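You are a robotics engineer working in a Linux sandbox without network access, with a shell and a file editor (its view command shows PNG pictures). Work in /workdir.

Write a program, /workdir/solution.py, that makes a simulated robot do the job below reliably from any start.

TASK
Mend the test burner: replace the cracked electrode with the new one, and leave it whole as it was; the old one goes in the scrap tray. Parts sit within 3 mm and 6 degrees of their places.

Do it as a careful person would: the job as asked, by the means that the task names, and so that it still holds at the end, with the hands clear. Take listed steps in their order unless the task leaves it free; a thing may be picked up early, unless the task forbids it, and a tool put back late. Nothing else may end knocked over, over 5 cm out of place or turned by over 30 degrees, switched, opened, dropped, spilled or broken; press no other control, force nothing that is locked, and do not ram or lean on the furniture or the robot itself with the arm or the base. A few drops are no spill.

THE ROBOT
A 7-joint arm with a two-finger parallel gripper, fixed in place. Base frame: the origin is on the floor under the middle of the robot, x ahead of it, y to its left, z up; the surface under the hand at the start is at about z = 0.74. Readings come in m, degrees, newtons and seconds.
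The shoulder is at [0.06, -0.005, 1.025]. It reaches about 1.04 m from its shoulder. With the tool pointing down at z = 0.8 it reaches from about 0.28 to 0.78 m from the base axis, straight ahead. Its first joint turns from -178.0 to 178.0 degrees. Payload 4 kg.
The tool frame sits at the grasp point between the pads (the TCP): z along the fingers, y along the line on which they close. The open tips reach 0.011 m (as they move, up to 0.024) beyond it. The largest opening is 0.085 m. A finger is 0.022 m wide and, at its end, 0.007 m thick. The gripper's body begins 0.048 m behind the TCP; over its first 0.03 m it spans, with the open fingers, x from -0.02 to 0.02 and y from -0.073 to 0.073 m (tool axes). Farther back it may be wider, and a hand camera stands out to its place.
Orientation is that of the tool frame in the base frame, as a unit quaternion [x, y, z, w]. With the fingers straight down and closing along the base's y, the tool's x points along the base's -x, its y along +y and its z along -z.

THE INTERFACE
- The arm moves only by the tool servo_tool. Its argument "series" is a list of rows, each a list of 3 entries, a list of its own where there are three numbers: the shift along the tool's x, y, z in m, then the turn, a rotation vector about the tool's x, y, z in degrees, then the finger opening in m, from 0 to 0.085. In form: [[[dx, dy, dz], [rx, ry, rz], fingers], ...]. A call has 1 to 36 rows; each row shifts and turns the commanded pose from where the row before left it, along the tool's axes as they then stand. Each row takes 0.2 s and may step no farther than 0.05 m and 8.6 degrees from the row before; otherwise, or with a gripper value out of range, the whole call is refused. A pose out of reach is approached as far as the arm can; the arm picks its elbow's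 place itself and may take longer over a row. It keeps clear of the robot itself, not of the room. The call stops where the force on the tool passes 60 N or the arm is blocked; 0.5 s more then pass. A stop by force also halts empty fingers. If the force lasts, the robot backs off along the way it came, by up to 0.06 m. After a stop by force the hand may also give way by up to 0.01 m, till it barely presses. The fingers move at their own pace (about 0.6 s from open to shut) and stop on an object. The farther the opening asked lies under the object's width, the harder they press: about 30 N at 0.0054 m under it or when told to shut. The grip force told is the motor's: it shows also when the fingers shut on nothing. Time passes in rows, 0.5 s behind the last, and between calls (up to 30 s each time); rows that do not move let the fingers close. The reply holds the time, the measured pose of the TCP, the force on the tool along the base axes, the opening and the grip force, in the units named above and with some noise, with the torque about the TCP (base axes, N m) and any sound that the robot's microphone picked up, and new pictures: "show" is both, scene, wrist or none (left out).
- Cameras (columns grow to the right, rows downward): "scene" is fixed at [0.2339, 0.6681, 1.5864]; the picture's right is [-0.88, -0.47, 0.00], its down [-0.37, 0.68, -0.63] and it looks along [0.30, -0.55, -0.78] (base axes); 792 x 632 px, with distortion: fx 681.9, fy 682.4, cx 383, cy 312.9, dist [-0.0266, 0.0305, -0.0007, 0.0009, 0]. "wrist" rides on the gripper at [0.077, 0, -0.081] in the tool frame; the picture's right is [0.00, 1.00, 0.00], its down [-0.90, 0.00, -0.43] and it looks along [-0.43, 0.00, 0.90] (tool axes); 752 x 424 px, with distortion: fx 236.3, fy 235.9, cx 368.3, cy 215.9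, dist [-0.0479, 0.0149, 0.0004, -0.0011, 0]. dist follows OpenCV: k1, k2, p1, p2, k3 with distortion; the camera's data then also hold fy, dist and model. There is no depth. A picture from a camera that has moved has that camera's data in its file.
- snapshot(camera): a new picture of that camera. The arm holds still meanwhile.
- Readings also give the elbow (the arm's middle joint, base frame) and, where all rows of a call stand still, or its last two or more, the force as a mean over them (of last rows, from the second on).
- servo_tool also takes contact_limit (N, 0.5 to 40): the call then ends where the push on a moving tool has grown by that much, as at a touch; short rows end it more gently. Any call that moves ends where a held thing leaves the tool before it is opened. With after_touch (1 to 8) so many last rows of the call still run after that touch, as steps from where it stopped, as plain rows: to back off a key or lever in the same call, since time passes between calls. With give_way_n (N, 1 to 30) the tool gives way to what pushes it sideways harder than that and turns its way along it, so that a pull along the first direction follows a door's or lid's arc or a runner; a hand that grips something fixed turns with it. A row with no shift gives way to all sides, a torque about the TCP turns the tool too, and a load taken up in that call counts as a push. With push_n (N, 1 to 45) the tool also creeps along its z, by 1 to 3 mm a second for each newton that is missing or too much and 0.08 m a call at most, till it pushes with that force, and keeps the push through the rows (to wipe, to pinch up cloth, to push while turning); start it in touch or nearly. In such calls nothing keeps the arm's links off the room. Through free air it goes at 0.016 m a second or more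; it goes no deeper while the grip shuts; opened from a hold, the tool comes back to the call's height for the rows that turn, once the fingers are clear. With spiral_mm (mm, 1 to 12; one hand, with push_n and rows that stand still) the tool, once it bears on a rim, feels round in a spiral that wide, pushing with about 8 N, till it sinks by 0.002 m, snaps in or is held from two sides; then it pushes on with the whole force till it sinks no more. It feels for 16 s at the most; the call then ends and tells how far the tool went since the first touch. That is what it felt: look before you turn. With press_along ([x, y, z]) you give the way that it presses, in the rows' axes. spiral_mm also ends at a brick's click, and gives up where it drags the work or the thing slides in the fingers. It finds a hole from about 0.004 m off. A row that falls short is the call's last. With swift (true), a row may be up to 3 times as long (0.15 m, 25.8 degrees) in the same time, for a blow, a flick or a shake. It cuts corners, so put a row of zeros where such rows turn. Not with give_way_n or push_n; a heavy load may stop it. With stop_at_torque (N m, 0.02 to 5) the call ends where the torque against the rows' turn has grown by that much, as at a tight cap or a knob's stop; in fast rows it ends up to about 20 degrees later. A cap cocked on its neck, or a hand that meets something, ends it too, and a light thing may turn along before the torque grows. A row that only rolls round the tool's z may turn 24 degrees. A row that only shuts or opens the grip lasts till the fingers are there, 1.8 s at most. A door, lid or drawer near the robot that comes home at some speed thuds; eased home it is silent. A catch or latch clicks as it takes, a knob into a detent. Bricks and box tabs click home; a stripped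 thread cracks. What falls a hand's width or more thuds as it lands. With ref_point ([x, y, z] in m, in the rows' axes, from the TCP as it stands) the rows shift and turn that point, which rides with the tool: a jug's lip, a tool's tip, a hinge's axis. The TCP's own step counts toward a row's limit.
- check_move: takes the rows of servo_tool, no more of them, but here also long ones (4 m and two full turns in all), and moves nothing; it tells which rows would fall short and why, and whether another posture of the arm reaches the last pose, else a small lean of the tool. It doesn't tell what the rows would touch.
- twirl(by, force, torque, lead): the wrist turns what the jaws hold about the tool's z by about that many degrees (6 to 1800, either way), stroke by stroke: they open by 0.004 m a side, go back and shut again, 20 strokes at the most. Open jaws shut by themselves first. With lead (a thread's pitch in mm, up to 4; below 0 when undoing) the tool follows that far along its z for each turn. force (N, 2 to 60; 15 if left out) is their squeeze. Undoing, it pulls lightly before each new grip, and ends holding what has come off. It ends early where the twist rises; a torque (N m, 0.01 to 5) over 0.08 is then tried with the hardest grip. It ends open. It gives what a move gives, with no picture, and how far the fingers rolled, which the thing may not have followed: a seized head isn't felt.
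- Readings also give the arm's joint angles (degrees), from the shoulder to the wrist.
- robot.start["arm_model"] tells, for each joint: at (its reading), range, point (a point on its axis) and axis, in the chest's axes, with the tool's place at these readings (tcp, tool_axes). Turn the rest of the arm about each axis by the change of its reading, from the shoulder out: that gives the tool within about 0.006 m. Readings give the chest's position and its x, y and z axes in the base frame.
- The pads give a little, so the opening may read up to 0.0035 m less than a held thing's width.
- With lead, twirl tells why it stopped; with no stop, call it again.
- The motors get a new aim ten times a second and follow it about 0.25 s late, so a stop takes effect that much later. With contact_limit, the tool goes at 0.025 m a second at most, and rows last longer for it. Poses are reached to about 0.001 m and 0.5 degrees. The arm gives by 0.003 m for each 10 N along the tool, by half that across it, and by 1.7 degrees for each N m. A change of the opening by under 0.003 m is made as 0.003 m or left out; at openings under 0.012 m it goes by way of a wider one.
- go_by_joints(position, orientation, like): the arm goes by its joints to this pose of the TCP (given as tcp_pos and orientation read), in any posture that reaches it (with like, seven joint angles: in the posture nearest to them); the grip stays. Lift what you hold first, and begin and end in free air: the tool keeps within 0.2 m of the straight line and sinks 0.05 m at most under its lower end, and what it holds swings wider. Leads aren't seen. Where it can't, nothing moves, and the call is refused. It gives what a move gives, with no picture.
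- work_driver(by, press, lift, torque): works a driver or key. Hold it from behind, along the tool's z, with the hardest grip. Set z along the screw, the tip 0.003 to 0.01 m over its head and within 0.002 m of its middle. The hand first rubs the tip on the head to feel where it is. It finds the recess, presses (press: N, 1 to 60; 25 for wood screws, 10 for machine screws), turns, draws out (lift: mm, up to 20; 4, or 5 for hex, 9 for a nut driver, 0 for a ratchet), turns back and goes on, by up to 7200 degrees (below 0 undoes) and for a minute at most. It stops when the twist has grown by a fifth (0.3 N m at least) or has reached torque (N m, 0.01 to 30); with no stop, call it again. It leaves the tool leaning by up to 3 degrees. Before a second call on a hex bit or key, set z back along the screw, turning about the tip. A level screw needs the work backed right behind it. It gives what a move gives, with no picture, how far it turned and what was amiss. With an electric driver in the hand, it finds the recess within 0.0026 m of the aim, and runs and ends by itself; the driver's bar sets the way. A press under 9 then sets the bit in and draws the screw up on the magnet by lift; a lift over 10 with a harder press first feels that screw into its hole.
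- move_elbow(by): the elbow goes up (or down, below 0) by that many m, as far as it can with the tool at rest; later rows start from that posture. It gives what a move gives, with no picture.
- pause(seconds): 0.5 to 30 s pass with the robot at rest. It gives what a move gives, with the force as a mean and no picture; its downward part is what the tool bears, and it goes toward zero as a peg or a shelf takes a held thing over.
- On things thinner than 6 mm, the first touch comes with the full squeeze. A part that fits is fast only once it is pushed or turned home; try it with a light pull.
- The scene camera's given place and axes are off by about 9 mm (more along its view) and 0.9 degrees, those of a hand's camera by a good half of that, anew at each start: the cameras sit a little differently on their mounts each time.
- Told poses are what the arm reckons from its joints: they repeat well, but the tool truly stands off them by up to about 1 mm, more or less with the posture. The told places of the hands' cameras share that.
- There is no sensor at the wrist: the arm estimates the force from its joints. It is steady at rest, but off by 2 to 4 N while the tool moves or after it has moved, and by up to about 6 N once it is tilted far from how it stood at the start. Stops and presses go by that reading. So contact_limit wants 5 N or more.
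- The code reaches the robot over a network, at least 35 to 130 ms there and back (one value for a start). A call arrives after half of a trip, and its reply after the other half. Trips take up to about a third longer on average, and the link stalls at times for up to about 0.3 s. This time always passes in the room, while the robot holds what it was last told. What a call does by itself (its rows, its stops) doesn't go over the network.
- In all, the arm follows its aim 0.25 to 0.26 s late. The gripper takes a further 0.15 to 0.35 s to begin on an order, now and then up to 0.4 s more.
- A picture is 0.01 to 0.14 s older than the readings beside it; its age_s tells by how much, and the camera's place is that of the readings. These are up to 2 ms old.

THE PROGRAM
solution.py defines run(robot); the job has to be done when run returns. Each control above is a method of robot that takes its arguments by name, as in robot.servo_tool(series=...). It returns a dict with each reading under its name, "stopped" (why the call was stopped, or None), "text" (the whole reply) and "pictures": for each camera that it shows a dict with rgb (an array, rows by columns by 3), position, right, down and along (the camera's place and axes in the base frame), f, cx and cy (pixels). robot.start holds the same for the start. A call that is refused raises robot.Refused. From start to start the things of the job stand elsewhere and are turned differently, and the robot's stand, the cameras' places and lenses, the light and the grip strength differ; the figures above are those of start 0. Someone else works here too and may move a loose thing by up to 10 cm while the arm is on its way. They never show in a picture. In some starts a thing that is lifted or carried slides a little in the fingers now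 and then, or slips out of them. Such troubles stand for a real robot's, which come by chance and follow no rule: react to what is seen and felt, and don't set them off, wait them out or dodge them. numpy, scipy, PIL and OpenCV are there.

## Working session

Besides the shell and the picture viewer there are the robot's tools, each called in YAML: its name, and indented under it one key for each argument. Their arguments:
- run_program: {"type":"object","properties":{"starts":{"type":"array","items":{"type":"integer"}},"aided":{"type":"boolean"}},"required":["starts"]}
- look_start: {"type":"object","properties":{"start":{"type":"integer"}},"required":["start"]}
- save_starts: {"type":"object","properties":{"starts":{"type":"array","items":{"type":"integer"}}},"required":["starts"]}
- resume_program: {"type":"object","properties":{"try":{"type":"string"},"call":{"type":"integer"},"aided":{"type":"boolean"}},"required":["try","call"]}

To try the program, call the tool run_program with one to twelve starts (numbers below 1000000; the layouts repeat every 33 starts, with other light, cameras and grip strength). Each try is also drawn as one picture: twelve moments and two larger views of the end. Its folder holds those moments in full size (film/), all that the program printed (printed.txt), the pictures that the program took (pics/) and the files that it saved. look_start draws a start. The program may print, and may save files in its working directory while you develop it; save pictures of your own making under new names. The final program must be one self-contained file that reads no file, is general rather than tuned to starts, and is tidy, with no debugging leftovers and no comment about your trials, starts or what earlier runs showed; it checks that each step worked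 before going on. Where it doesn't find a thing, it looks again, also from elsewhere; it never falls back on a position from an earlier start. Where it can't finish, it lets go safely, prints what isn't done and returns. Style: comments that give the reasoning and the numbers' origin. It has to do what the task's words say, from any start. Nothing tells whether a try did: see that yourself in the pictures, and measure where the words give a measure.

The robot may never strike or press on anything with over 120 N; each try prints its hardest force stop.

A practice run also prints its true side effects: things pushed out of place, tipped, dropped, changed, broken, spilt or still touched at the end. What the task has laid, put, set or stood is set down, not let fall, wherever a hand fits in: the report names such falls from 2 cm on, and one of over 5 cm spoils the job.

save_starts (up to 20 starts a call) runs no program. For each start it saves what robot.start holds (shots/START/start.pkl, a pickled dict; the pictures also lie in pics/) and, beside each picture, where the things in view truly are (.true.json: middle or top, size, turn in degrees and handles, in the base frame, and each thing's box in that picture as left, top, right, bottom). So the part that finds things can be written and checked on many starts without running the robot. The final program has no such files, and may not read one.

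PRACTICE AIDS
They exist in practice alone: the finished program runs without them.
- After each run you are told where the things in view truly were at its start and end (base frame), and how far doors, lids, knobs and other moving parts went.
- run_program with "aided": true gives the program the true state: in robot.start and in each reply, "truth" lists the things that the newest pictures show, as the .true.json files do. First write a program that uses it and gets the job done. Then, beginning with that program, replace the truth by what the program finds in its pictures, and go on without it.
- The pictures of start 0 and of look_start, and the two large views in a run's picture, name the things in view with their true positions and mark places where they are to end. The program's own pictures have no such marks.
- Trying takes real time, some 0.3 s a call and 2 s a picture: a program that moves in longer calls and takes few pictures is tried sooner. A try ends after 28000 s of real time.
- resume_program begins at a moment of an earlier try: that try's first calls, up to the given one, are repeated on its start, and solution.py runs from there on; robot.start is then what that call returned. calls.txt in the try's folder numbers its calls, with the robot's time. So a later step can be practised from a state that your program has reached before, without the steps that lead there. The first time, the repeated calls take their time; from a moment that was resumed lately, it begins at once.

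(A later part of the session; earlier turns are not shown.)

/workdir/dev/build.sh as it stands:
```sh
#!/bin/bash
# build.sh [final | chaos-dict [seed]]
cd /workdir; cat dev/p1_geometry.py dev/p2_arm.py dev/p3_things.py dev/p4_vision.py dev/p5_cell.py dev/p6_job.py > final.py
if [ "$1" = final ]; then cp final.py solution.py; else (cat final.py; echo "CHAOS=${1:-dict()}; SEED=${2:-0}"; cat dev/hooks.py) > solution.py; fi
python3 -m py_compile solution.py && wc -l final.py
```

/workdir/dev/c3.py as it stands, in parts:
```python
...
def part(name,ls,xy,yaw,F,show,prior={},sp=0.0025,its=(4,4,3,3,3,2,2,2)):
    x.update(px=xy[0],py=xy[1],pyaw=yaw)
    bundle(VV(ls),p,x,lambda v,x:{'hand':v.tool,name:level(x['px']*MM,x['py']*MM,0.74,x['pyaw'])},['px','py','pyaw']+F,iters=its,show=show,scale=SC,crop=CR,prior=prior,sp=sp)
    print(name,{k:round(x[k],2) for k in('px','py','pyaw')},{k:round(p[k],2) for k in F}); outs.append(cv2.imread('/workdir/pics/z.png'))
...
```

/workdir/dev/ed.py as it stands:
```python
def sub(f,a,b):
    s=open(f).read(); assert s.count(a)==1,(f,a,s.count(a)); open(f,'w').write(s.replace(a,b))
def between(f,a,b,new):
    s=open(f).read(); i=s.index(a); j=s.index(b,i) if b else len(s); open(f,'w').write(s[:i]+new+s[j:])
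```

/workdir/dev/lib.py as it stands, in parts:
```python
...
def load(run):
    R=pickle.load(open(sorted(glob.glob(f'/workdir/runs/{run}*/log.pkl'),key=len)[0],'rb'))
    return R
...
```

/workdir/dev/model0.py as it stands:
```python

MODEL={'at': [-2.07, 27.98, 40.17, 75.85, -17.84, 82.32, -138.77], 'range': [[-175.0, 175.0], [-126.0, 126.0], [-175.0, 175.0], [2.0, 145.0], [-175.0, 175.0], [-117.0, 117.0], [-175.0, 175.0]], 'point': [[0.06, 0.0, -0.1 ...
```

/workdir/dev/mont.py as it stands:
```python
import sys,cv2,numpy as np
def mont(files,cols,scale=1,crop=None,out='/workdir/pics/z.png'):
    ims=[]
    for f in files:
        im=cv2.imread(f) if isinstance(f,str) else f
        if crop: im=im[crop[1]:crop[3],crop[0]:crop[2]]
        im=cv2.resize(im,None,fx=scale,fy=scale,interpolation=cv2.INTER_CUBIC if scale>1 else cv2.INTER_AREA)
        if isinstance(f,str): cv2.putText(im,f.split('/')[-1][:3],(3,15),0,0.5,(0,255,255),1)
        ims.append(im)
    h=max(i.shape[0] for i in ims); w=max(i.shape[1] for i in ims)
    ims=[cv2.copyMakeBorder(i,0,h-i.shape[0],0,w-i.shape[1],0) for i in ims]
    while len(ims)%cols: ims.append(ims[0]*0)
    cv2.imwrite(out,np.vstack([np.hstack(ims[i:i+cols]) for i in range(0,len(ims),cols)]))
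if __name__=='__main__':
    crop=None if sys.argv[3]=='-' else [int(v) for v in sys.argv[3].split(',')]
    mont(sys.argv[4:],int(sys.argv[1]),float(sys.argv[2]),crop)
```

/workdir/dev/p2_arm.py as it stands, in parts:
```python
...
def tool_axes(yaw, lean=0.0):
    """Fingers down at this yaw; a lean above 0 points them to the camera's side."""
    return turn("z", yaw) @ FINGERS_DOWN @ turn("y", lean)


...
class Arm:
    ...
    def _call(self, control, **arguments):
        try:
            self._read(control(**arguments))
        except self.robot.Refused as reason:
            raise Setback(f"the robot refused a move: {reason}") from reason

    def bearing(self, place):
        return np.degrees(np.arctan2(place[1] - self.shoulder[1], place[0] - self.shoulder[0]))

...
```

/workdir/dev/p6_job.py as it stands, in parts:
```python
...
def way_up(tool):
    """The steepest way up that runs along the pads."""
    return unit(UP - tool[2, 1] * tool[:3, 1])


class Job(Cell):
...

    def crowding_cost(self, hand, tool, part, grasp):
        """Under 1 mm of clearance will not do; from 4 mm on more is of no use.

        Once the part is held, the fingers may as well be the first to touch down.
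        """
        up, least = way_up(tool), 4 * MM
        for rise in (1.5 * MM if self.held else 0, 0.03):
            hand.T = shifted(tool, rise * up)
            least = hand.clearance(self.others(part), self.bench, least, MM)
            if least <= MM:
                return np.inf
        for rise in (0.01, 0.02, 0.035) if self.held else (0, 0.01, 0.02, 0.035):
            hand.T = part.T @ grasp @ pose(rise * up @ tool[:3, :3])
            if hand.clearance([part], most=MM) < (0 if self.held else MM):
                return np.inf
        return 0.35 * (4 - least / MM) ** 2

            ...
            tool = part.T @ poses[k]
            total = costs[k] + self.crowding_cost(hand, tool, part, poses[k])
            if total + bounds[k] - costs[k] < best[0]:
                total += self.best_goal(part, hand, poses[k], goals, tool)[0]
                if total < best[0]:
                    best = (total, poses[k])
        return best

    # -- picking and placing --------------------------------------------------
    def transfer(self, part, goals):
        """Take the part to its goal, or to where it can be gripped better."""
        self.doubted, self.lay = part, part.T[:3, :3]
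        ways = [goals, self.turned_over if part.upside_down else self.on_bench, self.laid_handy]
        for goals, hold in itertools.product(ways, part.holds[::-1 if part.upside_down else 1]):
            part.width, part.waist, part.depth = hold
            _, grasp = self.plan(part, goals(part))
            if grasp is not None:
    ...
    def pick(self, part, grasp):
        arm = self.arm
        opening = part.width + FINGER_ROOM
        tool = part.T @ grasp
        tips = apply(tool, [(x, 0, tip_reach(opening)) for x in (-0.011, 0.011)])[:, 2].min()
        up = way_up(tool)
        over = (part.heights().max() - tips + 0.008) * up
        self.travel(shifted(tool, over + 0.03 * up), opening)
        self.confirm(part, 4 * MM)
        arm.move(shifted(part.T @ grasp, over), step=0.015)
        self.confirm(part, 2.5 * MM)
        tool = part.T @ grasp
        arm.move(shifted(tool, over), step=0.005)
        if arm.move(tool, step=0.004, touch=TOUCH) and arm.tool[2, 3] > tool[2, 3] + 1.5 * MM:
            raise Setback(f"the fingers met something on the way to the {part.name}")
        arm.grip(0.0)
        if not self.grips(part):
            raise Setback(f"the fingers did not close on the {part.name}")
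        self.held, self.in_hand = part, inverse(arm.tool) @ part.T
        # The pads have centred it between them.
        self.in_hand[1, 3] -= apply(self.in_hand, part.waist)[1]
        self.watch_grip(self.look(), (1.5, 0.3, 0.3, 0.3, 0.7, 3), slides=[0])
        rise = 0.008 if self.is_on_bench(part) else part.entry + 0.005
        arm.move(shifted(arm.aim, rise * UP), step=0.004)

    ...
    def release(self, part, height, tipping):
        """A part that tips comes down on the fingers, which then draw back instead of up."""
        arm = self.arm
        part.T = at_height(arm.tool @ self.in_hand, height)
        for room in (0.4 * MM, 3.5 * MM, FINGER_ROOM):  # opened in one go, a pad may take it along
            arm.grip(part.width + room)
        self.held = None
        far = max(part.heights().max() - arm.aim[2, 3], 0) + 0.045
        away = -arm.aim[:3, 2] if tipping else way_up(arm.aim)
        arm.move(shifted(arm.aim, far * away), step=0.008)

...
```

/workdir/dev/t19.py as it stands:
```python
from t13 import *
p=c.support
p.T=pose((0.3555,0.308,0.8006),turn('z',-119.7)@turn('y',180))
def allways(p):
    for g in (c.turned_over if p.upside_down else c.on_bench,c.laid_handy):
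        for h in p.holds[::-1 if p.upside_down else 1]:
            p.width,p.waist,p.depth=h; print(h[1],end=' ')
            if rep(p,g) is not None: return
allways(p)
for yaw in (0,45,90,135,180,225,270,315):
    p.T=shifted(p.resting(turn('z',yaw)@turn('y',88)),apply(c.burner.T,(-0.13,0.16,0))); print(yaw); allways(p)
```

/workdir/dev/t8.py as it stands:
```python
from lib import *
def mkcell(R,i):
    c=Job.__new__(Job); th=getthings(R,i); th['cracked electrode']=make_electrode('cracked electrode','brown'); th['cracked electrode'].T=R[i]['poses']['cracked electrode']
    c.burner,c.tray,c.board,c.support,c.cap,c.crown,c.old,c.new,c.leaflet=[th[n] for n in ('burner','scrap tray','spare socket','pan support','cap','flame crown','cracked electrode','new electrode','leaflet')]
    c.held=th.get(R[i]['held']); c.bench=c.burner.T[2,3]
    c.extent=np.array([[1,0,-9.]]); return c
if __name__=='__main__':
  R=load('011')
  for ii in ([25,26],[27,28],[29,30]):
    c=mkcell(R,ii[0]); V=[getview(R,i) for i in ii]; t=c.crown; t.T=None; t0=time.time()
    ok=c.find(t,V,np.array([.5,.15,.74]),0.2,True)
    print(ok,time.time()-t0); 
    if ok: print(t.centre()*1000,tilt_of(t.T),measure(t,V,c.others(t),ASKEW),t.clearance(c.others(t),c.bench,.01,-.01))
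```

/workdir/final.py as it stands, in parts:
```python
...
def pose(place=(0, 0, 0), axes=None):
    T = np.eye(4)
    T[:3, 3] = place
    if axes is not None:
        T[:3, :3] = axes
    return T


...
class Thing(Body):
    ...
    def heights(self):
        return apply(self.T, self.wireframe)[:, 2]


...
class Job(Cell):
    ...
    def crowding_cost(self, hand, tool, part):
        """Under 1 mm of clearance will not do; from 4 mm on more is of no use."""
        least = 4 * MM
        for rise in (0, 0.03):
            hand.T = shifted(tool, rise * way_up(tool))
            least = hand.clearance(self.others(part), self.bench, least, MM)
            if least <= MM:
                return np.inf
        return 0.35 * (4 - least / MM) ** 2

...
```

```bash
cd /workdir/dev; export OMP_NUM_THREADS=1; python3 - <<'E'
from ed import *
old=open('/workdir/final.py').read()
a=old.index('    def crowding_cost'); b=old.index('    # -- picking and placing')
blk=old[a:b].replace('rise * way_up(tool)','rise * self.way_out(tool, part)')
blk='''    def way_out(self, tool, part):
        """The hand comes and goes from above; between the support's arms, along its fingers."""
        return -tool[:3, 2] if part is self.support else way_up(tool)

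'''+blk
between('p6_job.py','    def crowding_cost','    # -- picking and placing',blk)
sub('p6_job.py','''        up = way_up(tool)
        over = (part.heights().max() - tips + 0.008) * up
''','''        up = self.way_out(tool, part)
        over = (part.heights().max() - tips + 0.008) / up[2] * up
''')
sub('p6_job.py',"away = -arm.aim[:3, 2] if tipping else way_up(arm.aim)","away = -arm.aim[:3, 2] if tipping else self.way_out(arm.aim, part)")
E
./build.sh; timeout 300 python3 -u t19.py 034_start49 12 2>&1 | head -60; cat ../runs/037_start49/log.txt | cut -c1-170 | head -50
```

```text
1761 final.py
[-0.04 -0.04  0.02] pan support turned_over 0.3s lean at pick 50.0 cam down aside 0.0 depth 10.0 goal tilt 88.0 lean 42.0 strain 0.33 0.68 [-155.98  175.07   49.67]
0
[0.   0.   0.06] pan support on_bench 0.5s lean at pick 33.0 cam down aside -7.5 depth 8.5 goal tilt 0.0 lean 55.0 strain 0.69 0.7 [-139.81  160.16    0.  ]
45
[0.   0.   0.06] pan support on_bench 0.5s lean at pick 28.0 cam down aside -9.0 depth 8.5 goal tilt 0.0 lean 60.0 strain 0.81 0.55 [-139.81  160.16    0.  ]
90
[0.   0.   0.06] pan support on_bench 0.6s lean at pick 28.0 cam down aside -9.0 depth 8.5 goal tilt 0.0 lean 60.0 strain 0.66 0.71 [-139.81  160.16    0.  ]
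135
[0.   0.   0.06] pan support on_bench 0.5s lean at pick 63.0 cam up aside 0.0 depth 8.5 goal tilt 0.0 lean 25.0 strain 0.92 0.34 [-139.81  160.16    0.  ]
180
[0.   0.   0.06] pan support on_bench 0.8s lean at pick 33.0 cam down aside -7.5 depth 8.5 goal tilt 0.0 lean 55.0 strain 0.59 0.7 [-139.81  160.16    0.  ]
225
[0.   0.   0.06] pan support on_bench 0.2s lean at pick 33.0 cam up aside 7.5 depth 8.5 goal tilt 0.0 lean 55.0 strain 0.93 0.6 [-139.81  160.16    0.  ]
270
[0.   0.   0.06] pan support on_bench 0.1s lean at pick 73.0 cam up aside 0.0 depth 8.5 goal tilt 0.0 lean 15.0 strain 0.61 0.28 [-139.81  160.16    0.  ]
315
[0.   0.   0.06] pan support on_bench 1.2s lean at pick 33.0 cam down aside -7.5 depth 8.5 goal tilt 0.0 lean 55.0 strain 0.28 0.7 [-139.81  160.16    0.  ]
 115.8 c0   p-1   work
 115.8 c0   p-1    LOCATE pan support
 123.3 c4   p1       measure pan support [0, 1] 0.95 uvz=[-164.58  107.97   60.78] yaw=-119.7 tilt=180.0 moved=[0.47 0.14 0.28]   ERR=[0.38 0.   0.55] true yaw=-120.0 til
 123.3 c4   p1       measure pan support [0, 1] 0.95 uvz=[-164.59  107.97   60.77] yaw=-119.7 tilt=180.0 moved=[3.47 0.14 0.27]   ERR=[0.37 0.   0.54] true yaw=-120.0 til
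 123.3 c4   p1       measure pan support [0, 1] 0.95 uvz=[-164.58  107.97   60.78] yaw=-119.7 tilt=180.0 moved=[ 0.47 -2.86  0.28]   ERR=[0.38 0.   0.55] true yaw=-120.0 
 123.3 c4   p1      choose pan support True uvz=[-164.58  107.97   60.78] yaw=-119.7 tilt=180.0  ERR=[0.38 0.   0.55] true yaw=-120.0 tilt=180
 146.5 c8   p3       measure pan support [2, 3] 0.91 uvz=[-164.72  108.4    60.52] yaw=-119.7 tilt=180.0 moved=[-0.18  0.45  0.02]   ERR=[0.2  0.45 0.3 ] true yaw=-120.0 
 146.5 c8   p3       measure pan support [2, 3] 0.91 uvz=[-164.72  108.4    60.53] yaw=-119.7 tilt=180.0 moved=[2.82 0.45 0.03]   ERR=[0.2  0.45 0.3 ] true yaw=-120.0 til
 146.5 c8   p3       measure pan support [2, 3] 0.91 uvz=[-164.72  108.4    60.52] yaw=-119.7 tilt=180.0 moved=[-3.18  0.45  0.02]   ERR=[0.2  0.45 0.3 ] true yaw=-120.0 
 146.5 c8   p3       measure pan support [2, 3] 0.91 uvz=[-164.73  108.4    60.64] yaw=-119.7 tilt=180.0 moved=[-0.18  0.45 -0.13]   ERR=[0.2  0.46 0.42] true yaw=-120.0 
 146.5 c8   p3      choose pan support True uvz=[-164.73  108.4    60.64] yaw=-119.7 tilt=180.0  ERR=[0.2  0.46 0.42] true yaw=-120.0 tilt=180
 146.5 c8   p3     === TRANSFER pan support on_bench cpu=19
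 146.5 c8   p3      plan None
 146.5 c8   p3      plan None
 146.5 c8   p3      plan None
 146.5 c8   p3      plan None
 146.5 c8   p3      plan None
 146.5 c8   p3      plan w=9 rel yaw=276 lean=35 aside=-0.0 depth=10.0 strain=0.26
 146.5 c8   p3      pick
 158.8 c11  p4        measure pan support [4] 0.92 uvz=[-164.82  108.55   60.25] yaw=-29.7 tilt=180.0 moved=[-0.1   0.13 -0.4 ]   ERR=[0.11 0.58 0.02] true yaw=-120.0 til
 161.3 c13  p5        measure pan support [5] 0.92 uvz=[-164.44  108.37   60.18] yaw=-29.8 tilt=180.0 moved=[ 0.39 -0.17 -0.07]   ERR=[ 0.5   0.41 -0.05] true yaw=-120.0 
 168.7 c17  p6       grip pan support [6] 0.76 uvz=[-164.89  108.59   60.33] yaw=-29.7 tilt=179.8 inhand waist=[ 0.59  0.23 14.44] gap=0.01  ERR=[0.13 0.54 0.11] true yaw
 170.4 c18  p6      place
 171.2 c19  p7       grip pan support [7] 0.74 0.81 0.41 0.31 uvz=[-164.98  108.66   68.  ] yaw=-29.7 tilt=179.9 inhand waist=[ 0.61  0.34 14.36] gap=0.01  ERR=[-0.09  0.
 182.4 c21  p7        TEXT out of reach, approached as far as the arm can: row 1
 183.2 c22  p7        MISS 1.7 {'step': 0.015} [0.3, -2.6, 4.2]
 183.9 c23  p8       grip pan support [8] 0.24 0.24 0.25 0.28 uvz=[-130.47  158.55   63.99] yaw=154.4 tilt=89.4 inhand waist=[ 0.81  0.17 13.89] gap=0.01  ERR=[-7.56 -0.1
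 187.9 c25  p8       lowered to uvz=[-129.81  159.92   49.67] yaw=89.9 tilt=88.0 height=-0.3 force [-0.7, -3.0, 1.8]
 195.0 c29  p8     LOCATE pan support
 206.3 c33  p10      measure pan support [9, 10] 0.71 uvz=[-129.42  159.74   49.8 ] yaw=87.5 tilt=87.7 moved=[0.09 0.22 0.3 ]   ERR=[0.24 0.05 0.04] true yaw=180.0 tilt=8
 206.3 c33  p10      measure pan support [9, 10] 0.71 uvz=[-129.42  159.73   49.8 ] yaw=87.7 tilt=87.7 moved=[0.09 3.22 0.3 ]   ERR=[0.24 0.04 0.05] true yaw=180.0 tilt=8
 206.3 c33  p10      measure pan support [9, 10] 0.71 uvz=[-129.42  159.74   49.8 ] yaw=87.5 tilt=87.7 moved=[-5.91  0.22  0.29]   ERR=[0.24 0.05 0.04] true yaw=180.0 til
 206.3 c33  p10      measure pan support [9, 10] 0.71 uvz=[-129.43  159.75   49.81] yaw=87.5 tilt=87.7 moved=[0.09 0.23 0.3 ]   ERR=[0.24 0.05 0.05] true yaw=180.0 tilt=8
 206.3 c33  p10     choose pan support True uvz=[-129.43  159.75   49.81] yaw=87.5 tilt=87.7  ERR=[0.24 0.05 0.05] true yaw=180.0 tilt=88
 206.3 c33  p10    === TRANSFER pan support on_bench cpu=40
 206.3 c33  p10     plan w=36 rel yaw=218 lean=28 aside=9.0 depth=8.5 strain=0.76
 206.3 c33  p10     pick
 229.1 c35  p11       measure pan support [11] 0.93 uvz=[-129.87  159.67   49.63] yaw=91.4 tilt=87.7 moved=[-0.16 -0.07 -0.2 ]   ERR=[ 0.08 -0.02 -0.15] true yaw=180.0 ti
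 231.7 c37  p12       measure pan support [12] 0.93 uvz=[-129.96  160.11   49.67] yaw=92.3 tilt=87.7 moved=[-0.09  0.44  0.05]   ERR=[-0.02  0.41 -0.1 ] true yaw=180.0 ti
 235.6 c39  p12      SETBACK pick the fingers met something on the way to the pan support
 235.6 c39  p12    free_hand
 237.4 c40  p12    LOCATE pan support
 248.0 c44  p14      measure pan support [13, 14] 0.72 uvz=[-129.78  158.82   49.76] yaw=88.6 tilt=87.9 moved=[ 0.09 -1.28  0.16]   ERR=[ 0.07  1.14 -0.09] true yaw=180.0
 248.0 c44  p14      measure pan support [13, 14] 0.72 uvz=[-129.77  158.81   49.76] yaw=88.5 tilt=87.9 moved=[0.09 1.71 0.17]   ERR=[ 0.08  1.13 -0.09] true yaw=180.0 ti
 248.0 c44  p14      measure pan support [13, 14] 0.72 uvz=[-129.78  158.83   49.76] yaw=88.5 tilt=87.9 moved=[0.1  4.73 0.16]   ERR=[ 0.08  1.14 -0.09] true yaw=180.0 ti
 248.0 c44  p14     choose pan support True uvz=[-129.78  158.82   49.76] yaw=88.6 tilt=87.9  ERR=[ 0.07  1.14 -0.09] true yaw=180.0 tilt=88
 248.0 c44  p14    === TRANSFER pan support on_bench cpu=63
 248.0 c44  p14     plan w=36 rel yaw=217 lean=28 aside=9.0 depth=8.5 strain=0.77
 248.0 c44  p14     pick
 273.6 c46  p15       measure pan support [15] 0.95 uvz=[-129.82  158.51   49.66] yaw=92.0 tilt=87.8 moved=[ 0.07 -0.32 -0.07]   ERR=[ 0.14  0.82 -0.16] true yaw=180.0 ti
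```

```bash
cd /workdir/dev; export OMP_NUM_THREADS=1; ./build.sh; python3 mkresume.py 034_start49 10 "pan support"
```

```text
1761 final.py
```

resume_program:
  try: "034_start49"
  call: 35
  aided: true

```text
start 49: the program ran to its end; ended at 473 s after 242 calls; force stops 0; side effects: none; picture: runs/038_start49/film.png
truly, at the start (base frame, m): new electrode middle [0.43, 0.005, 0.759], turned 119.0 degrees; flame crown middle [0.52, 0.2, 0.789], turned 180.0 degrees; enamel cap middle [0.52, 0.2, 0.807], turned -90.0 degrees; pan support middle [0.52, 0.2, 0.801], turned -90.0 degrees; cracked electrode middle [0.489, 0.2, 0.792], turned -90.0 degrees; scrap tray top [0.57, 0.5, 0.746], turned -90.0 degrees; electrode board middle [0.57, 0.0, 0.749], turned -90.0 degrees; leaflet middle [0.81, 0.151, 0.873], turned -77.0 degrees
truly, at the end (base frame, m): new electrode middle [0.43, 0.005, 0.759], turned 119.0 degrees; flame crown middle [0.52, 0.2, 0.789], turned -180.0 degrees; pan support middle [0.39, 0.39, 0.771], turned -177.0 degrees; cracked electrode middle [0.489, 0.2, 0.792], turned -90.0 degrees; scrap tray top [0.57, 0.5, 0.746], turned -90.0 degrees; electrode board middle [0.57, 0.0, 0.749], turned -90.0 degrees; leaflet middle [0.81, 0.151, 0.873], turned -77.0 degrees; scrap tray middle [0.57, 0.5, 0.757], turned -90.0 degrees
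Trying again: the arm fell short of its goal.
Trying again: the arm fell short of its goal.
Trying again: the arm fell short of its goal.
Trying again: the arm fell short of its goal.
Trying again: the arm fell short of its goal.
Trying again: the arm fell short of its goal.
Trying again: the arm fell short of its goal.
Trying again: the arm fell short of its goal.
Trying again: the arm fell short of its goal.
Trying again: the arm fell short of its goal.
Trying again: the arm fell short of its goal.
Trying again: the arm fell short of its goal.
Trying again: the arm fell short of its goal.
Trying again: the arm fell short of its goal.
Trying again: the arm fell short of its goal.
Trying again: the arm fell short of its goal.
Trying again: the arm fell short of its goal.
Trying again: the arm fell short of its goal.
Trying again: the arm fell short of its goal.
Trying again: the arm fell short of its goal.
Trying again: the arm fell short of its goal.
Trying again: the arm fell short of its goal.
Trying again: the arm fell short of its goal.
Trying again: the arm fell short of its goal.
Trying again: the arm fell short of its goal.
Trying again: the arm fell short of its goal.
Trying again: the arm fell short of its goal.
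Trying again: the arm fell short of its goal.
Stopped, since too many steps went amiss. Not done: the cracked electrode is not in the scrap tray; the new electrode is not on the burner; the cap is not on the burner; the pan support is not on the burner.
```

```bash
cd /workdir; grep -v "measure" runs/038_start49/log.txt | cut -c1-190 | head -70; grep -c . runs/038_start49/calls.txt; sed -n 60,85p runs/038_start49/calls.txt | cut -c1-200
```

```text
 115.8 c0   p-1   work
 115.8 c0   p-1    LOCATE pan support
 123.0 c4   p1      choose pan support True uvz=[-164.58  108.     60.8 ] yaw=-119.7 tilt=180.0  ERR=[0.37 0.04 0.57] true yaw=-120.0 tilt=180
 147.2 c8   p3      choose pan support True uvz=[-164.77  108.49   60.46] yaw=-119.7 tilt=179.9  ERR=[0.15 0.55 0.23] true yaw=-120.0 tilt=180
 147.2 c8   p3     === TRANSFER pan support on_bench cpu=19
 147.2 c8   p3      plan None
 147.2 c8   p3      plan None
 147.2 c8   p3      plan None
 147.2 c8   p3      plan None
 147.2 c8   p3      plan None
 147.2 c8   p3      plan w=9 rel yaw=276 lean=35 aside=-0.0 depth=10.0 strain=0.26
 147.2 c8   p3      pick
 169.2 c17  p6       grip pan support [6] 0.78 uvz=[-164.6   108.67   60.31] yaw=-29.8 tilt=179.7 inhand waist=[ 0.48  0.23 14.89] gap=0.01  ERR=[0.47 0.62 0.09] true yaw=-120.0 tilt=180
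 170.9 c18  p6      place
 171.7 c19  p7       grip pan support [7] 0.74 0.80 0.41 0.32 uvz=[-164.88  108.49   67.97] yaw=-29.8 tilt=179.9 inhand waist=[ 0.48  0.31 14.8 ] gap=0.01  ERR=[ 0.03  0.55 -0.25] true yaw=-
 183.1 c21  p7        TEXT out of reach, approached as far as the arm can: row 1
 183.9 c22  p7        MISS 1.8 {'step': 0.015} [1.3, -3.3, 2.8]
 184.7 c23  p8       grip pan support [8] 0.23 0.19 0.24 0.25 uvz=[-129.73  158.4    63.86] yaw=143.8 tilt=89.3 inhand waist=[ 0.5   0.18 14.45] gap=0.01  ERR=[-6.76 -0.27  6.25] true yaw=18
 188.6 c25  p8       lowered to uvz=[-129.81  159.92   49.67] yaw=89.9 tilt=88.0 height=-0.6 force [-0.5, -1.3, 2.5]
 195.7 c29  p8     LOCATE pan support
 207.0 c33  p10     choose pan support True uvz=[-129.74  159.4    49.76] yaw=88.0 tilt=87.7  ERR=[-0.02  0.71 -0.  ] true yaw=180.0 tilt=88
 207.0 c33  p10    === TRANSFER pan support on_bench cpu=42
 207.0 c33  p10     plan w=36 rel yaw=217 lean=28 aside=9.0 depth=8.5 strain=0.76
 207.0 c33  p10     pick
 243.3 c41  p13      grip pan support [13] 0.97 uvz=[-130.73  159.27   49.74] yaw=91.3 tilt=88.0 inhand waist=[-9.55  0.1  14.39] gap=0.0356  ERR=[ 0.24  0.58 -0.17] true yaw=180.0 tilt=88
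 245.0 c42  p13     place
 245.8 c43  p14      grip pan support [14] 0.99 0.99 0.19 0.14 uvz=[-130.67  158.73   57.96] yaw=93.3 tilt=87.9 inhand waist=[-9.55  0.12 14.4 ] gap=0.0356  ERR=[0.28 0.04 0.08] true yaw=180
 255.5 c45  p14       TEXT out of reach, approached as far as the arm can: row 1
 257.1 c47  p15      grip pan support [15] 0.98 0.99 0.95 0.74 uvz=[-130.07  190.38   10.61] yaw=93.2 tilt=0.4 inhand waist=[-9.55  0.16 14.52] gap=0.0356  ERR=[ 0.59  0.36 -0.12] true yaw=-
 260.6 c49  p15      lowered to uvz=[-129.78  190.15    0.  ] yaw=93.3 tilt=0.0 height=0.6 force [-0.3, -1.3, 0.4]
 267.9 c53  p15     inspect
 275.0 c56  p16       TEXT out of reach, approached as far as the arm can: row 1
 276.8 c58  p17    === TRANSFER cap on_bench cpu=45
 276.8 c58  p17     plan w=51 rel yaw=186 lean=0 aside=-0.0 depth=6.5 strain=0.29
 276.8 c58  p17     pick
 291.2 c67  p20      grip cap [20] 0.85 uvz=[ 0.56 -0.34 60.51] yaw=0.1 tilt=0.2 inhand waist=[-0.09  0.1  14.26] gap=0.0508  ERR=[ 0.61 -0.09  0.44] true yaw=-90.0 tilt=0
 293.0 c68  p20     place
 293.7 c69  p21      grip cap [21] 0.88 0.83 0.38 0.34 uvz=[ 0.24 -0.44 71.2 ] yaw=0.1 tilt=0.7 inhand waist=[ 0.12  0.05 13.97] gap=0.0508  ERR=[ 0.23 -0.2   1.13] true yaw=-90.0 tilt=0
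 302.8 c72  p22      grip cap [22] 0.90 0.92 0.34 0.36 uvz=[ 129.74 -119.91   10.6 ] yaw=-0.0 tilt=0.8 inhand waist=[ 0.33  0.15 14.08] gap=0.0508  ERR=[1.04 0.51 0.52] true yaw=-90.0 tilt=1
 306.6 c74  p22      lowered to uvz=[ 129.86 -120.15    0.  ] yaw=0.1 tilt=0.0 height=0.9 force [0.9, -0.8, 3.1]
 313.9 c78  p22     inspect
 317.9 c80  p23       TEXT out of reach, approached as far as the arm can: row 11 (row 11: joint 7 at its end (1 is at the shoulder); short by 0.0 m and 7.0 degrees)
 318.8 c81  p23       TEXT out of reach, approached as far as the arm can: row 1
 320.0 c82  p23       TEXT out of reach, approached as far as the arm can: row 3 (row 3: joint 7 at its end (1 is at the shoulder); short by 0.0 m and 6.0 degrees)
 321.0 c83  p23       TEXT out of reach, approached as far as the arm can: row 1
 322.2 c84  p23       TEXT out of reach, approached as far as the arm can: row 3 (row 3: joint 7 at its end (1 is at the shoulder); short by 0.0 m and 6.0 degrees)
 322.2 c84  p23       SETBACK travel the arm fell short of its goal
 322.2 c84  p23    free_hand
 323.8 c85  p23     TEXT out of reach, approached as far as the arm can: row 5 (row 5: joint 7 at its end (1 is at the shoulder); short by 0.009 m and 1.0 degrees)
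 323.8 c85  p23     SETBACK free_hand the arm fell short of its goal
 323.8 c85  p23    free_hand
 325.8 c86  p23     TEXT out of reach, approached as far as the arm can: row 7 (row 7: joint 7 at its end (1 is at the shoulder); short by 0.004 m and 0.0 degrees)
 325.8 c86  p23     MISS 4.2 {'step': 0.01} [1.2, -1.4, -0.5]
 325.8 c86  p23    LOCATE cap
 327.0 c87  p23      TEXT out of reach, approached as far as the arm can: row 3 (row 3: joint 7 at its end (1 is at the shoulder); short by 0.001 m and 6.0 degrees)
 327.9 c88  p23      TEXT out of reach, approached as far as the arm can: row 1
 329.1 c89  p23      TEXT out of reach, approached as far as the arm can: row 3 (row 3: joint 7 at its end (1 is at the shoulder); short by 0.001 m and 6.0 degrees)
 330.0 c90  p23      TEXT out of reach, approached as far as the arm can: row 1
 331.2 c91  p23      TEXT out of reach, approached as far as the arm can: row 3 (row 3: joint 7 at its end (1 is at the shoulder); short by 0.001 m and 6.0 degrees)
 331.2 c91  p23      SETBACK travel the arm fell short of its goal
 331.2 c91  p23    free_hand
 332.0 c92  p23    LOCATE cap
 333.6 c93  p23      TEXT out of reach, approached as far as the arm can: row 4 (row 4: joint 6, 7 at its end (1 is at the shoulder); short by 0.019 m and 1.0 degrees)
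 334.8 c94  p23      TEXT out of reach, approached as far as the arm can: row 1
 336.1 c95  p23      TEXT out of reach, approached as far as the arm can: row 3 (row 3: joint 7 at its end (1 is at the shoulder); short by 0.017 m and 1.0 degrees)
 336.9 c96  p23      TEXT out of reach, approached as far as the arm can: row 1
 338.0 c97  p23      TEXT out of reach, approached as far as the arm can: row 2 (row 2: joint 7 at its end (1 is at the shoulder); short by 0.004 m and 1.0 degrees)
 338.0 c97  p23      SETBACK travel the arm fell short of its goal
 338.0 c97  p23    free_hand
 338.8 c98  p23    LOCATE cap
277
60 188.6 s servo_tool
61 190.1 s servo_tool
62 191.7 s servo_tool
63 193.5 s servo_tool
64 195.7 s servo_tool
65 200.9 s servo_tool
66 201.7 s servo_tool
67 206.2 s servo_tool
68 207.0 s servo_tool
69 230.7 s servo_tool
70 231.5 s servo_tool
71 233.3 s servo_tool
72 234.2 s servo_tool
73 235.2 s servo_tool
74 240.6 s servo_tool
75 242.5 s servo_tool
76 243.3 s servo_tool
77 245.0 s servo_tool
78 245.8 s servo_tool
79 250.3 s servo_tool
80 255.5 s move_elbow
81 256.3 s servo_tool
82 257.1 s servo_tool
83 258.3 s servo_tool
84 260.6 s servo_tool
85 262.2 s servo_tool
```

View /workdir/runs/038_start49/film.png

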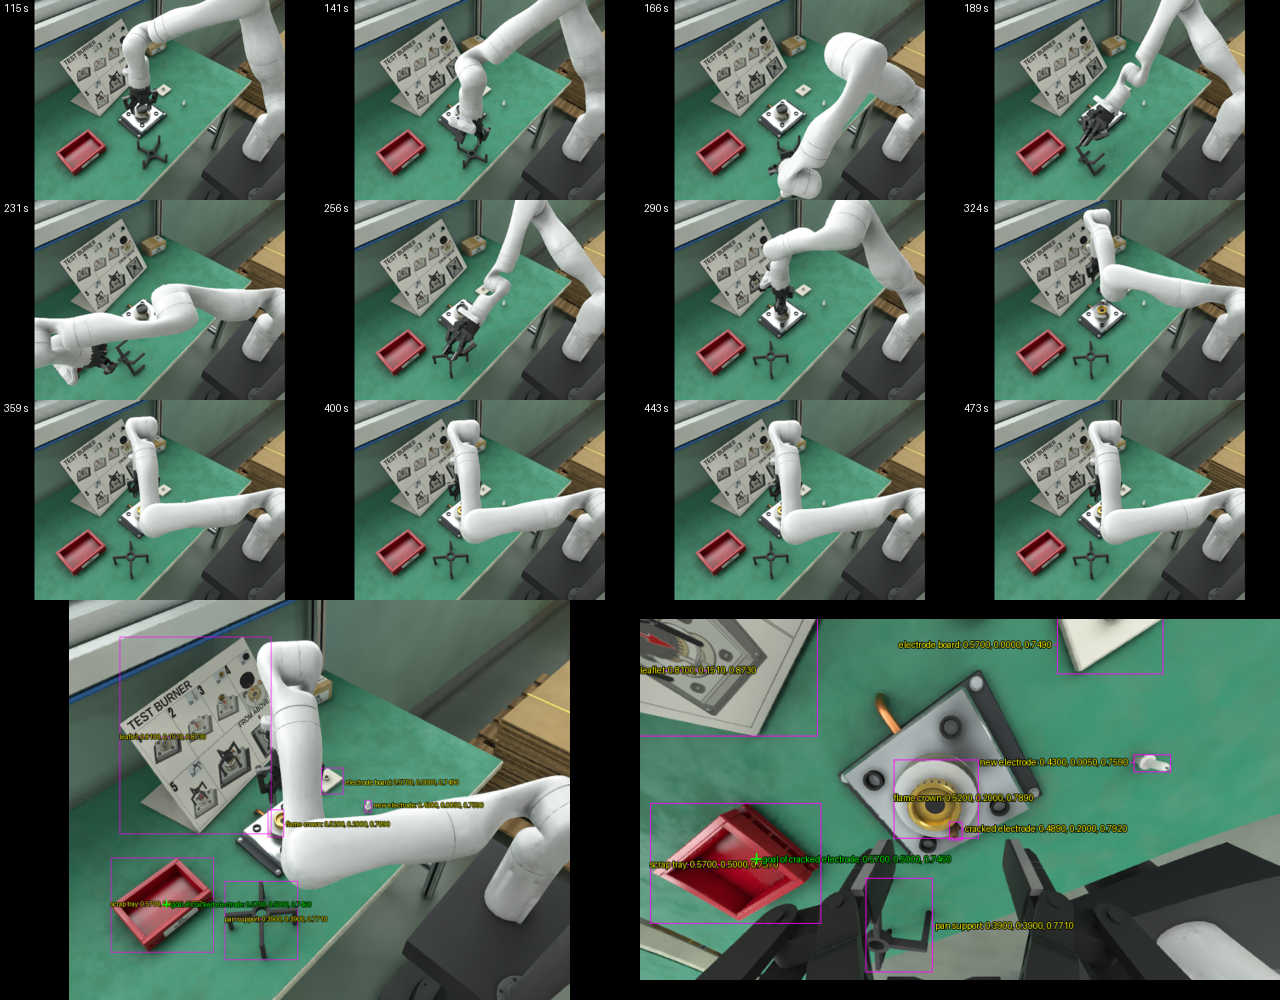

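```bash
cd /workdir/dev; python3 - <<'E'
from lib import *
R=load('038_start49')
for i,r in enumerate(R): print(i,r['call'],r['joint angles'],r['elbow'],np.round(r['tcp_pos'],3))
import model0
print({k:v for k,v in model0.MODEL.items() if k in('range','at')})
E
grep -l "fell short\|joint 7\|out of reach" ../runs/0[2-3]*/log.txt | wc -l; ls -d ../runs/0[2-3]* | wc -l; grep -c "out of reach" ../runs/0[2-3]*/log.txt | grep -v ":0"
```

```text
0 2 [31.0, 35.5, 12.1, 89.5, -8.3, 56.0, -52.0] [0.273, 0.1221, 1.3669] [0.52 0.2  0.88]
1 4 [11.3, 37.2, -19.7, 88.7, 14.1, 56.6, 49.0] [0.3089, 0.0439, 1.361] [0.52 0.2  0.88]
2 6 [27.2, 30.4, -27.2, 103.7, 17.5, 50.3, 44.3] [0.25, 0.0909, 1.3889] [0.36 0.31 0.88]
3 8 [49.1, 27.2, 4.3, 104.6, -2.5, 48.3, -56.7] [0.1899, 0.1423, 1.399] [0.36 0.31 0.88]
4 11 [68.4, 43.1, -20.1, 95.2, 48.3, 70.4, 37.3] [0.17, 0.264, 1.3339] [0.29 0.4  0.86]
5 13 [67.2, 45.0, -18.9, 97.3, 50.5, 66.6, 35.7] [0.1801, 0.271, 1.3239] [0.3  0.39 0.83]
6 17 [65.4, 48.9, -16.2, 100.1, 55.2, 60.3, 32.4] [0.1971, 0.285, 1.303] [0.33 0.37 0.79]
7 19 [65.0, 47.9, -16.6, 100.1, 54.6, 60.8, 33.3] [0.197, 0.2789, 1.3082] [0.33 0.37 0.8 ]
8 23 [-10.2, 53.0, -38.3, 117.2, -85.7, 26.0, 160.3] [0.3871, -0.0659, 1.281] [0.43 0.37 0.86]
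9 31 [68.8, 38.6, 31.7, 88.4, -22.4, 59.3, -41.0] [0.1621, 0.2451, 1.3521] [0.39 0.39 0.88]
10 33 [50.6, 36.3, 1.2, 87.3, -0.5, 56.5, 60.8] [0.222, 0.189, 1.364] [0.39 0.39 0.88]
11 35 [64.1, 69.0, 11.4, 21.0, 4.5, 114.2, 33.3] [0.2358, 0.3511, 1.1749] [0.39 0.48 0.9 ]
12 37 [64.3, 65.7, 10.9, 33.2, 4.5, 105.1, 32.8] [0.232, 0.344, 1.1969] [0.39 0.47 0.88]
13 41 [64.4, 63.9, 12.1, 52.1, 3.6, 88.1, 32.1] [0.2281, 0.3389, 1.2088] [0.39 0.43 0.8 ]
14 43 [64.4, 63.1, 12.1, 52.2, 3.7, 88.6, 32.3] [0.228, 0.3371, 1.2139] [0.39 0.43 0.81]
15 47 [-7.0, 59.4, -35.7, 121.3, 81.2, -29.8, 0.6] [0.417, -0.0509, 1.2418] [0.39 0.38 0.82]
16 54 [-12.6, 56.6, -35.0, 122.9, 91.3, -31.3, -6.9] [0.4, -0.0829, 1.259] [0.39 0.34 0.83]
17 58 [89.5, 70.0, 88.0, 92.0, 109.9, -87.4, -174.7] [0.0749, 0.397, 1.1631] [0.39 0.39 0.83]
18 61 [39.8, 37.7, 26.6, 90.7, 160.6, -56.3, -156.8] [0.2631, 0.161, 1.356] [0.52 0.2  0.87]
19 63 [42.8, 41.3, 31.9, 92.6, 154.2, -53.7, -151.6] [0.27, 0.186, 1.339] [0.52 0.2  0.84]
20 67 [45.7, 44.0, 36.7, 93.6, 148.9, -53.0, -147.4] [0.271, 0.2069, 1.325] [0.52 0.2  0.82]
21 69 [46.1, 43.1, 37.4, 93.2, 149.5, -54.3, -147.9] [0.266, 0.2051, 1.3289] [0.52 0.2  0.83]
22 72 [13.4, 55.0, 11.3, 71.3, 169.0, -55.5, -150.4] [0.3971, 0.0749, 1.2651] [0.65 0.08 0.77]
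23 79 [22.8, 54.1, 31.0, 71.5, 151.7, -62.0, -139.0] [0.3791, 0.1271, 1.2689] [0.65 0.08 0.81]
{'at': [-2.07, 27.98, 40.17, 75.85, -17.84, 82.32, -138.77], 'range': [[-175.0, 175.0], [-126.0, 126.0], [-175.0, 175.0], [2.0, 145.0], [-175.0, 175.0], [-117.0, 117.0], [-175.0, 175.0]]}
4
50
../runs/023_start22/log.txt:5
../runs/037_start49/log.txt:1
../runs/038_start49/log.txt:140
```

```bash
cd /workdir/dev; python3 - <<'E'
import glob,pickle,numpy as np
for f in sorted(glob.glob('/workdir/runs/0[2-3]*/log.pkl')):
    R=pickle.load(open(f,'rb')); J=np.array([r['joint angles'] for r in R])
    if len(J) and (J[:,5].min()<25 or np.abs(J[:,4]).max()>80 or np.abs(J[:,2]).max()>70): print(f[14:26],J[:,5].min(),np.abs(J[:,4]).max(),np.abs(J[:,2]).max(),min(r['elbow'][2] for r in R))
E
```

```text
023_start17/ 30.3 115.3 30.2 1.1561
023_start22/ 26.1 126.1 93.7 1.0659
023_start23/ 32.9 141.9 37.8 1.1569
024_start27/ 24.4 29.9 38.0 1.1779
024_start31/ -38.2 75.9 39.8 1.21
024_start33/ -58.7 54.2 34.5 1.2119
027_start37/ 20.8 30.8 42.5 1.2291
027_start40/ -65.5 52.5 38.0 1.176
028_start35/ -57.9 64.7 32.4 1.1819
028_start44/ -51.7 75.6 39.4 1.1801
037_start49/ 25.8 85.2 38.5 1.2179
038_start49/ -87.4 169.0 88.0 1.1631
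```

```bash
cd /workdir/dev; python3 - <<'E'
from ed import *
between('p2_arm.py','    def swing_toward',None,'''    @property
    def is_flipped(self):
        """A wrist that has passed through its straight pose may come out turned half round."""
        twisted, bent = self.reply["joint angles"][4:6]
        return bent < 0 and abs(twisted) > 90

    def unwind(self, place):
        """Go by the joints to over a place, with the elbow on top and the wrist untwisted.

        In rows the arm picks its elbow's place itself, and can get stuck at a joint's end.
        """
        goal = pose(place, tool_axes(self.bearing(place) + 180))
        for _ in range(3):  # the search for a way fails now and then; rows are the last resort
            with contextlib.suppress(Setback):
                self._call(self.robot.go_by_joints, position=goal[:3, 3].tolist(),
                           orientation=Rotation.from_matrix(goal[:3, :3]).as_quat().tolist(),
                           like=[float(self.bearing(place)), 20, 0, 80, 0, 80, 0])
                self.aim = self.tool.copy() if self.reply["stopped"] else goal
                return
''')
E
git -C /workdir status 2>/dev/null | head -2; grep -n "swing_toward" -B3 -A3 p5_cell.py; python3 - <<'E'
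import glob,pickle,numpy as np
import sys; sys.path.insert(0,'/workdir/dev')
for f in sorted(glob.glob('/workdir/shots/*/start.pkl'))[:40]:
    s=pickle.load(open(f,'rb')); print(f.split('/')[-2],s['tcp_pos'],s['orientation'],s['joint angles'])
E
```

```text
156-                    return views
157-            if bearing is not None:
158-                spot = arm.shoulder + turn("z", bearing)[:, 0] / 2
159:                arm.swing_toward(spot)
160-                view = self.look_from(spot, 180, 0.32)
161-        raise Lost("the burner was not found")
162-
--
170-        burner, whole = self.burner, make_whole_burner()
171-        parts = [self.support, self.cap, self.crown, self.old]
172-        views, traces, rests = [], [], whole.rests
173:        self.arm.swing_toward(place)
174-        for side, height in ((180, 0.28), (90, 0.2), (90, 0.15), (180, 0.15), (270, 0.18)):
175-            views.append(self.look_from(place, side, height))
176-            layers = cue_layers(whole, views[-1:], [])
0 [0.4999, -0.2145, 1.0417] [0.0, 1.0, 0.0, 0.001] [-2.1, 28.0, 40.2, 75.8, -17.8, 82.3, -138.8]
1 [0.4373, 0.1392, 1.1149] [0.0, 1.0, 0.001, 0.0] [-16.4, 18.6, -52.2, 78.9, 14.5, 89.5, 145.6]
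10 [0.4389, 0.1825, 1.0679] [0.0, 1.0, 0.0, 0.0] [-7.2, 21.4, -47.8, 83.3, 15.9, 82.2, 139.2]
11 [0.0329, 0.4586, 1.0184] [0.0, 1.0, 0.0, 0.0] [92.2, 22.0, -1.5, 84.1, 0.6, 73.9, 86.2]
12 [0.4789, 0.2564, 1.0582] [0.0, 1.0, 0.001, 0.0] [17.4, 27.1, -23.6, 71.1, 10.6, 83.8, 140.3]
13 [0.432, -0.1458, 1.1055] [0.001, 1.0, 0.0, 0.0] [5.0, 12.5, 34.5, 83.2, -7.1, 86.5, -150.8]
14 [0.2808, 0.364, 1.0817] [0.0, 1.0, 0.0, 0.0] [57.8, 15.7, -0.9, 81.4, 0.2, 82.9, 121.2]
15 [0.0161, 0.3761, 1.0918] [0.0, 1.0, 0.0, 0.0] [95.9, 9.2, -0.7, 88.0, 0.1, 82.9, 83.4]
16 [0.4313, 0.1091, 1.1161] [0.0, 1.0, -0.001, 0.0] [-32.6, 24.5, -75.5, 81.0, 23.7, 92.3, 139.4]
17 [0.3518, 0.2508, 1.1036] [0.002, 1.0, 0.001, 0.001] [30.6, 10.2, -12.3, 84.8, 2.2, 85.1, 136.9]
18 [0.0052, 0.4276, 1.06] [0.0, 1.0, 0.0, 0.0] [91.6, 17.2, -7.7, 83.5, 2.3, 79.4, 80.6]
19 [0.4017, 0.1835, 1.0313] [0.0, 1.0, 0.0, 0.0] [-0.1, 15.4, -36.3, 94.6, 9.4, 73.1, 142.1]
2 [0.45, 0.0923, 1.0861] [0.0, 1.0, 0.0, 0.0] [-31.5, 24.5, -68.0, 83.7, 22.6, 86.9, 144.2]
20 [0.4309, 0.3307, 1.0631] [0.0, 1.0, 0.0, 0.0] [39.6, 26.0, -3.3, 69.5, 1.4, 84.5, 137.3]
21 [0.3276, 0.2738, 1.084] [0.001, 1.0, 0.0, 0.0] [40.8, 10.0, -5.7, 88.3, 1.0, 81.7, 133.4]
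22 [0.3527, -0.2954, 1.0526] [-0.001, 1.0, 0.001, 0.002] [-43.8, 14.9, 2.3, 87.8, -0.8, 77.2, -133.7]
23 [0.4795, 0.2559, 1.0269] [0.0, 1.0, 0.0, 0.0] [15.9, 28.3, -25.5, 75.6, 12.0, 78.7, 138.9]
24 [-0.0913, 0.3648, 1.0646] [0.0, 1.0, 0.0, 0.0] [75.2, 18.2, -50.6, 88.3, 14.2, 80.2, 53.1]
25 [0.4356, 0.3249, 1.0659] [0.0, 1.0, 0.0, 0.0] [38.0, 26.0, -4.7, 69.2, 2.1, 84.9, 137.7]
26 [0.3991, -0.2278, 1.1006] [0.001, 1.0, 0.001, 0.0] [-13.3, 13.5, 27.5, 82.1, -6.2, 86.0, -139.5]
27 [0.3477, 0.3009, 1.0658] [-0.001, 1.0, 0.0, 0.0] [43.8, 14.8, -3.2, 85.5, 0.8, 79.7, 133.1]
28 [0.2803, 0.3648, 1.0907] [0.0, 1.0, 0.0, 0.0] [58.6, 15.6, -0.2, 79.8, 0.0, 84.6, 121.2]
29 [0.4094, 0.21, 1.0864] [0.0, 1.0, 0.0, 0.0] [6.2, 16.0, -33.4, 83.1, 8.8, 83.5, 140.5]
3 [0.4679, 0.2756, 1.0194] [0.0, 1.0, -0.001, -0.001] [24.1, 27.5, -16.1, 76.6, 7.6, 77.1, 139.8]
30 [0.3441, 0.3048, 1.0635] [-0.001, 1.0, 0.0, 0.0] [46.1, 14.9, -0.9, 85.9, 0.3, 79.3, 133.0]
31 [0.3294, 0.3207, 1.0343] [0.0, 1.0, 0.0, 0.0] [50.0, 16.0, 0.2, 89.7, -0.1, 74.3, 130.3]
32 [0.3047, 0.3298, 1.0784] [0.0, 1.0, 0.0, 0.0] [52.7, 13.7, -0.7, 84.6, 0.2, 81.6, 126.6]
4 [0.2909, 0.3561, 1.0195] [0.0, 1.0, 0.0, 0.0] [55.2, 17.4, -2.2, 90.6, 0.7, 72.0, 122.4]
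5 [0.389, 0.1609, 1.0523] [0.0, 1.0, 0.0, 0.0] [-9.8, 12.5, -43.9, 95.0, 8.9, 76.0, 144.5]
6 [-0.0216, 0.3755, 1.0925] [0.0, 1.0, 0.0, 0.0] [90.8, 10.5, -13.8, 86.6, 2.5, 83.2, 75.3]
7 [-0.0058, 0.3762, 1.071] [0.0, 1.0, 0.0, 0.0] [96.1, 10.1, -4.4, 90.7, 0.8, 79.2, 79.5]
8 [0.3189, 0.3308, 1.0315] [-0.001, 1.0, -0.001, -0.001] [51.0, 16.4, -1.0, 89.7, 0.3, 74.0, 127.9]
9 [0.4049, 0.1096, 1.1027] [0.001, 1.0, 0.001, 0.001] [-38.1, 21.0, -78.3, 87.4, 20.6, 88.1, 139.9]
```

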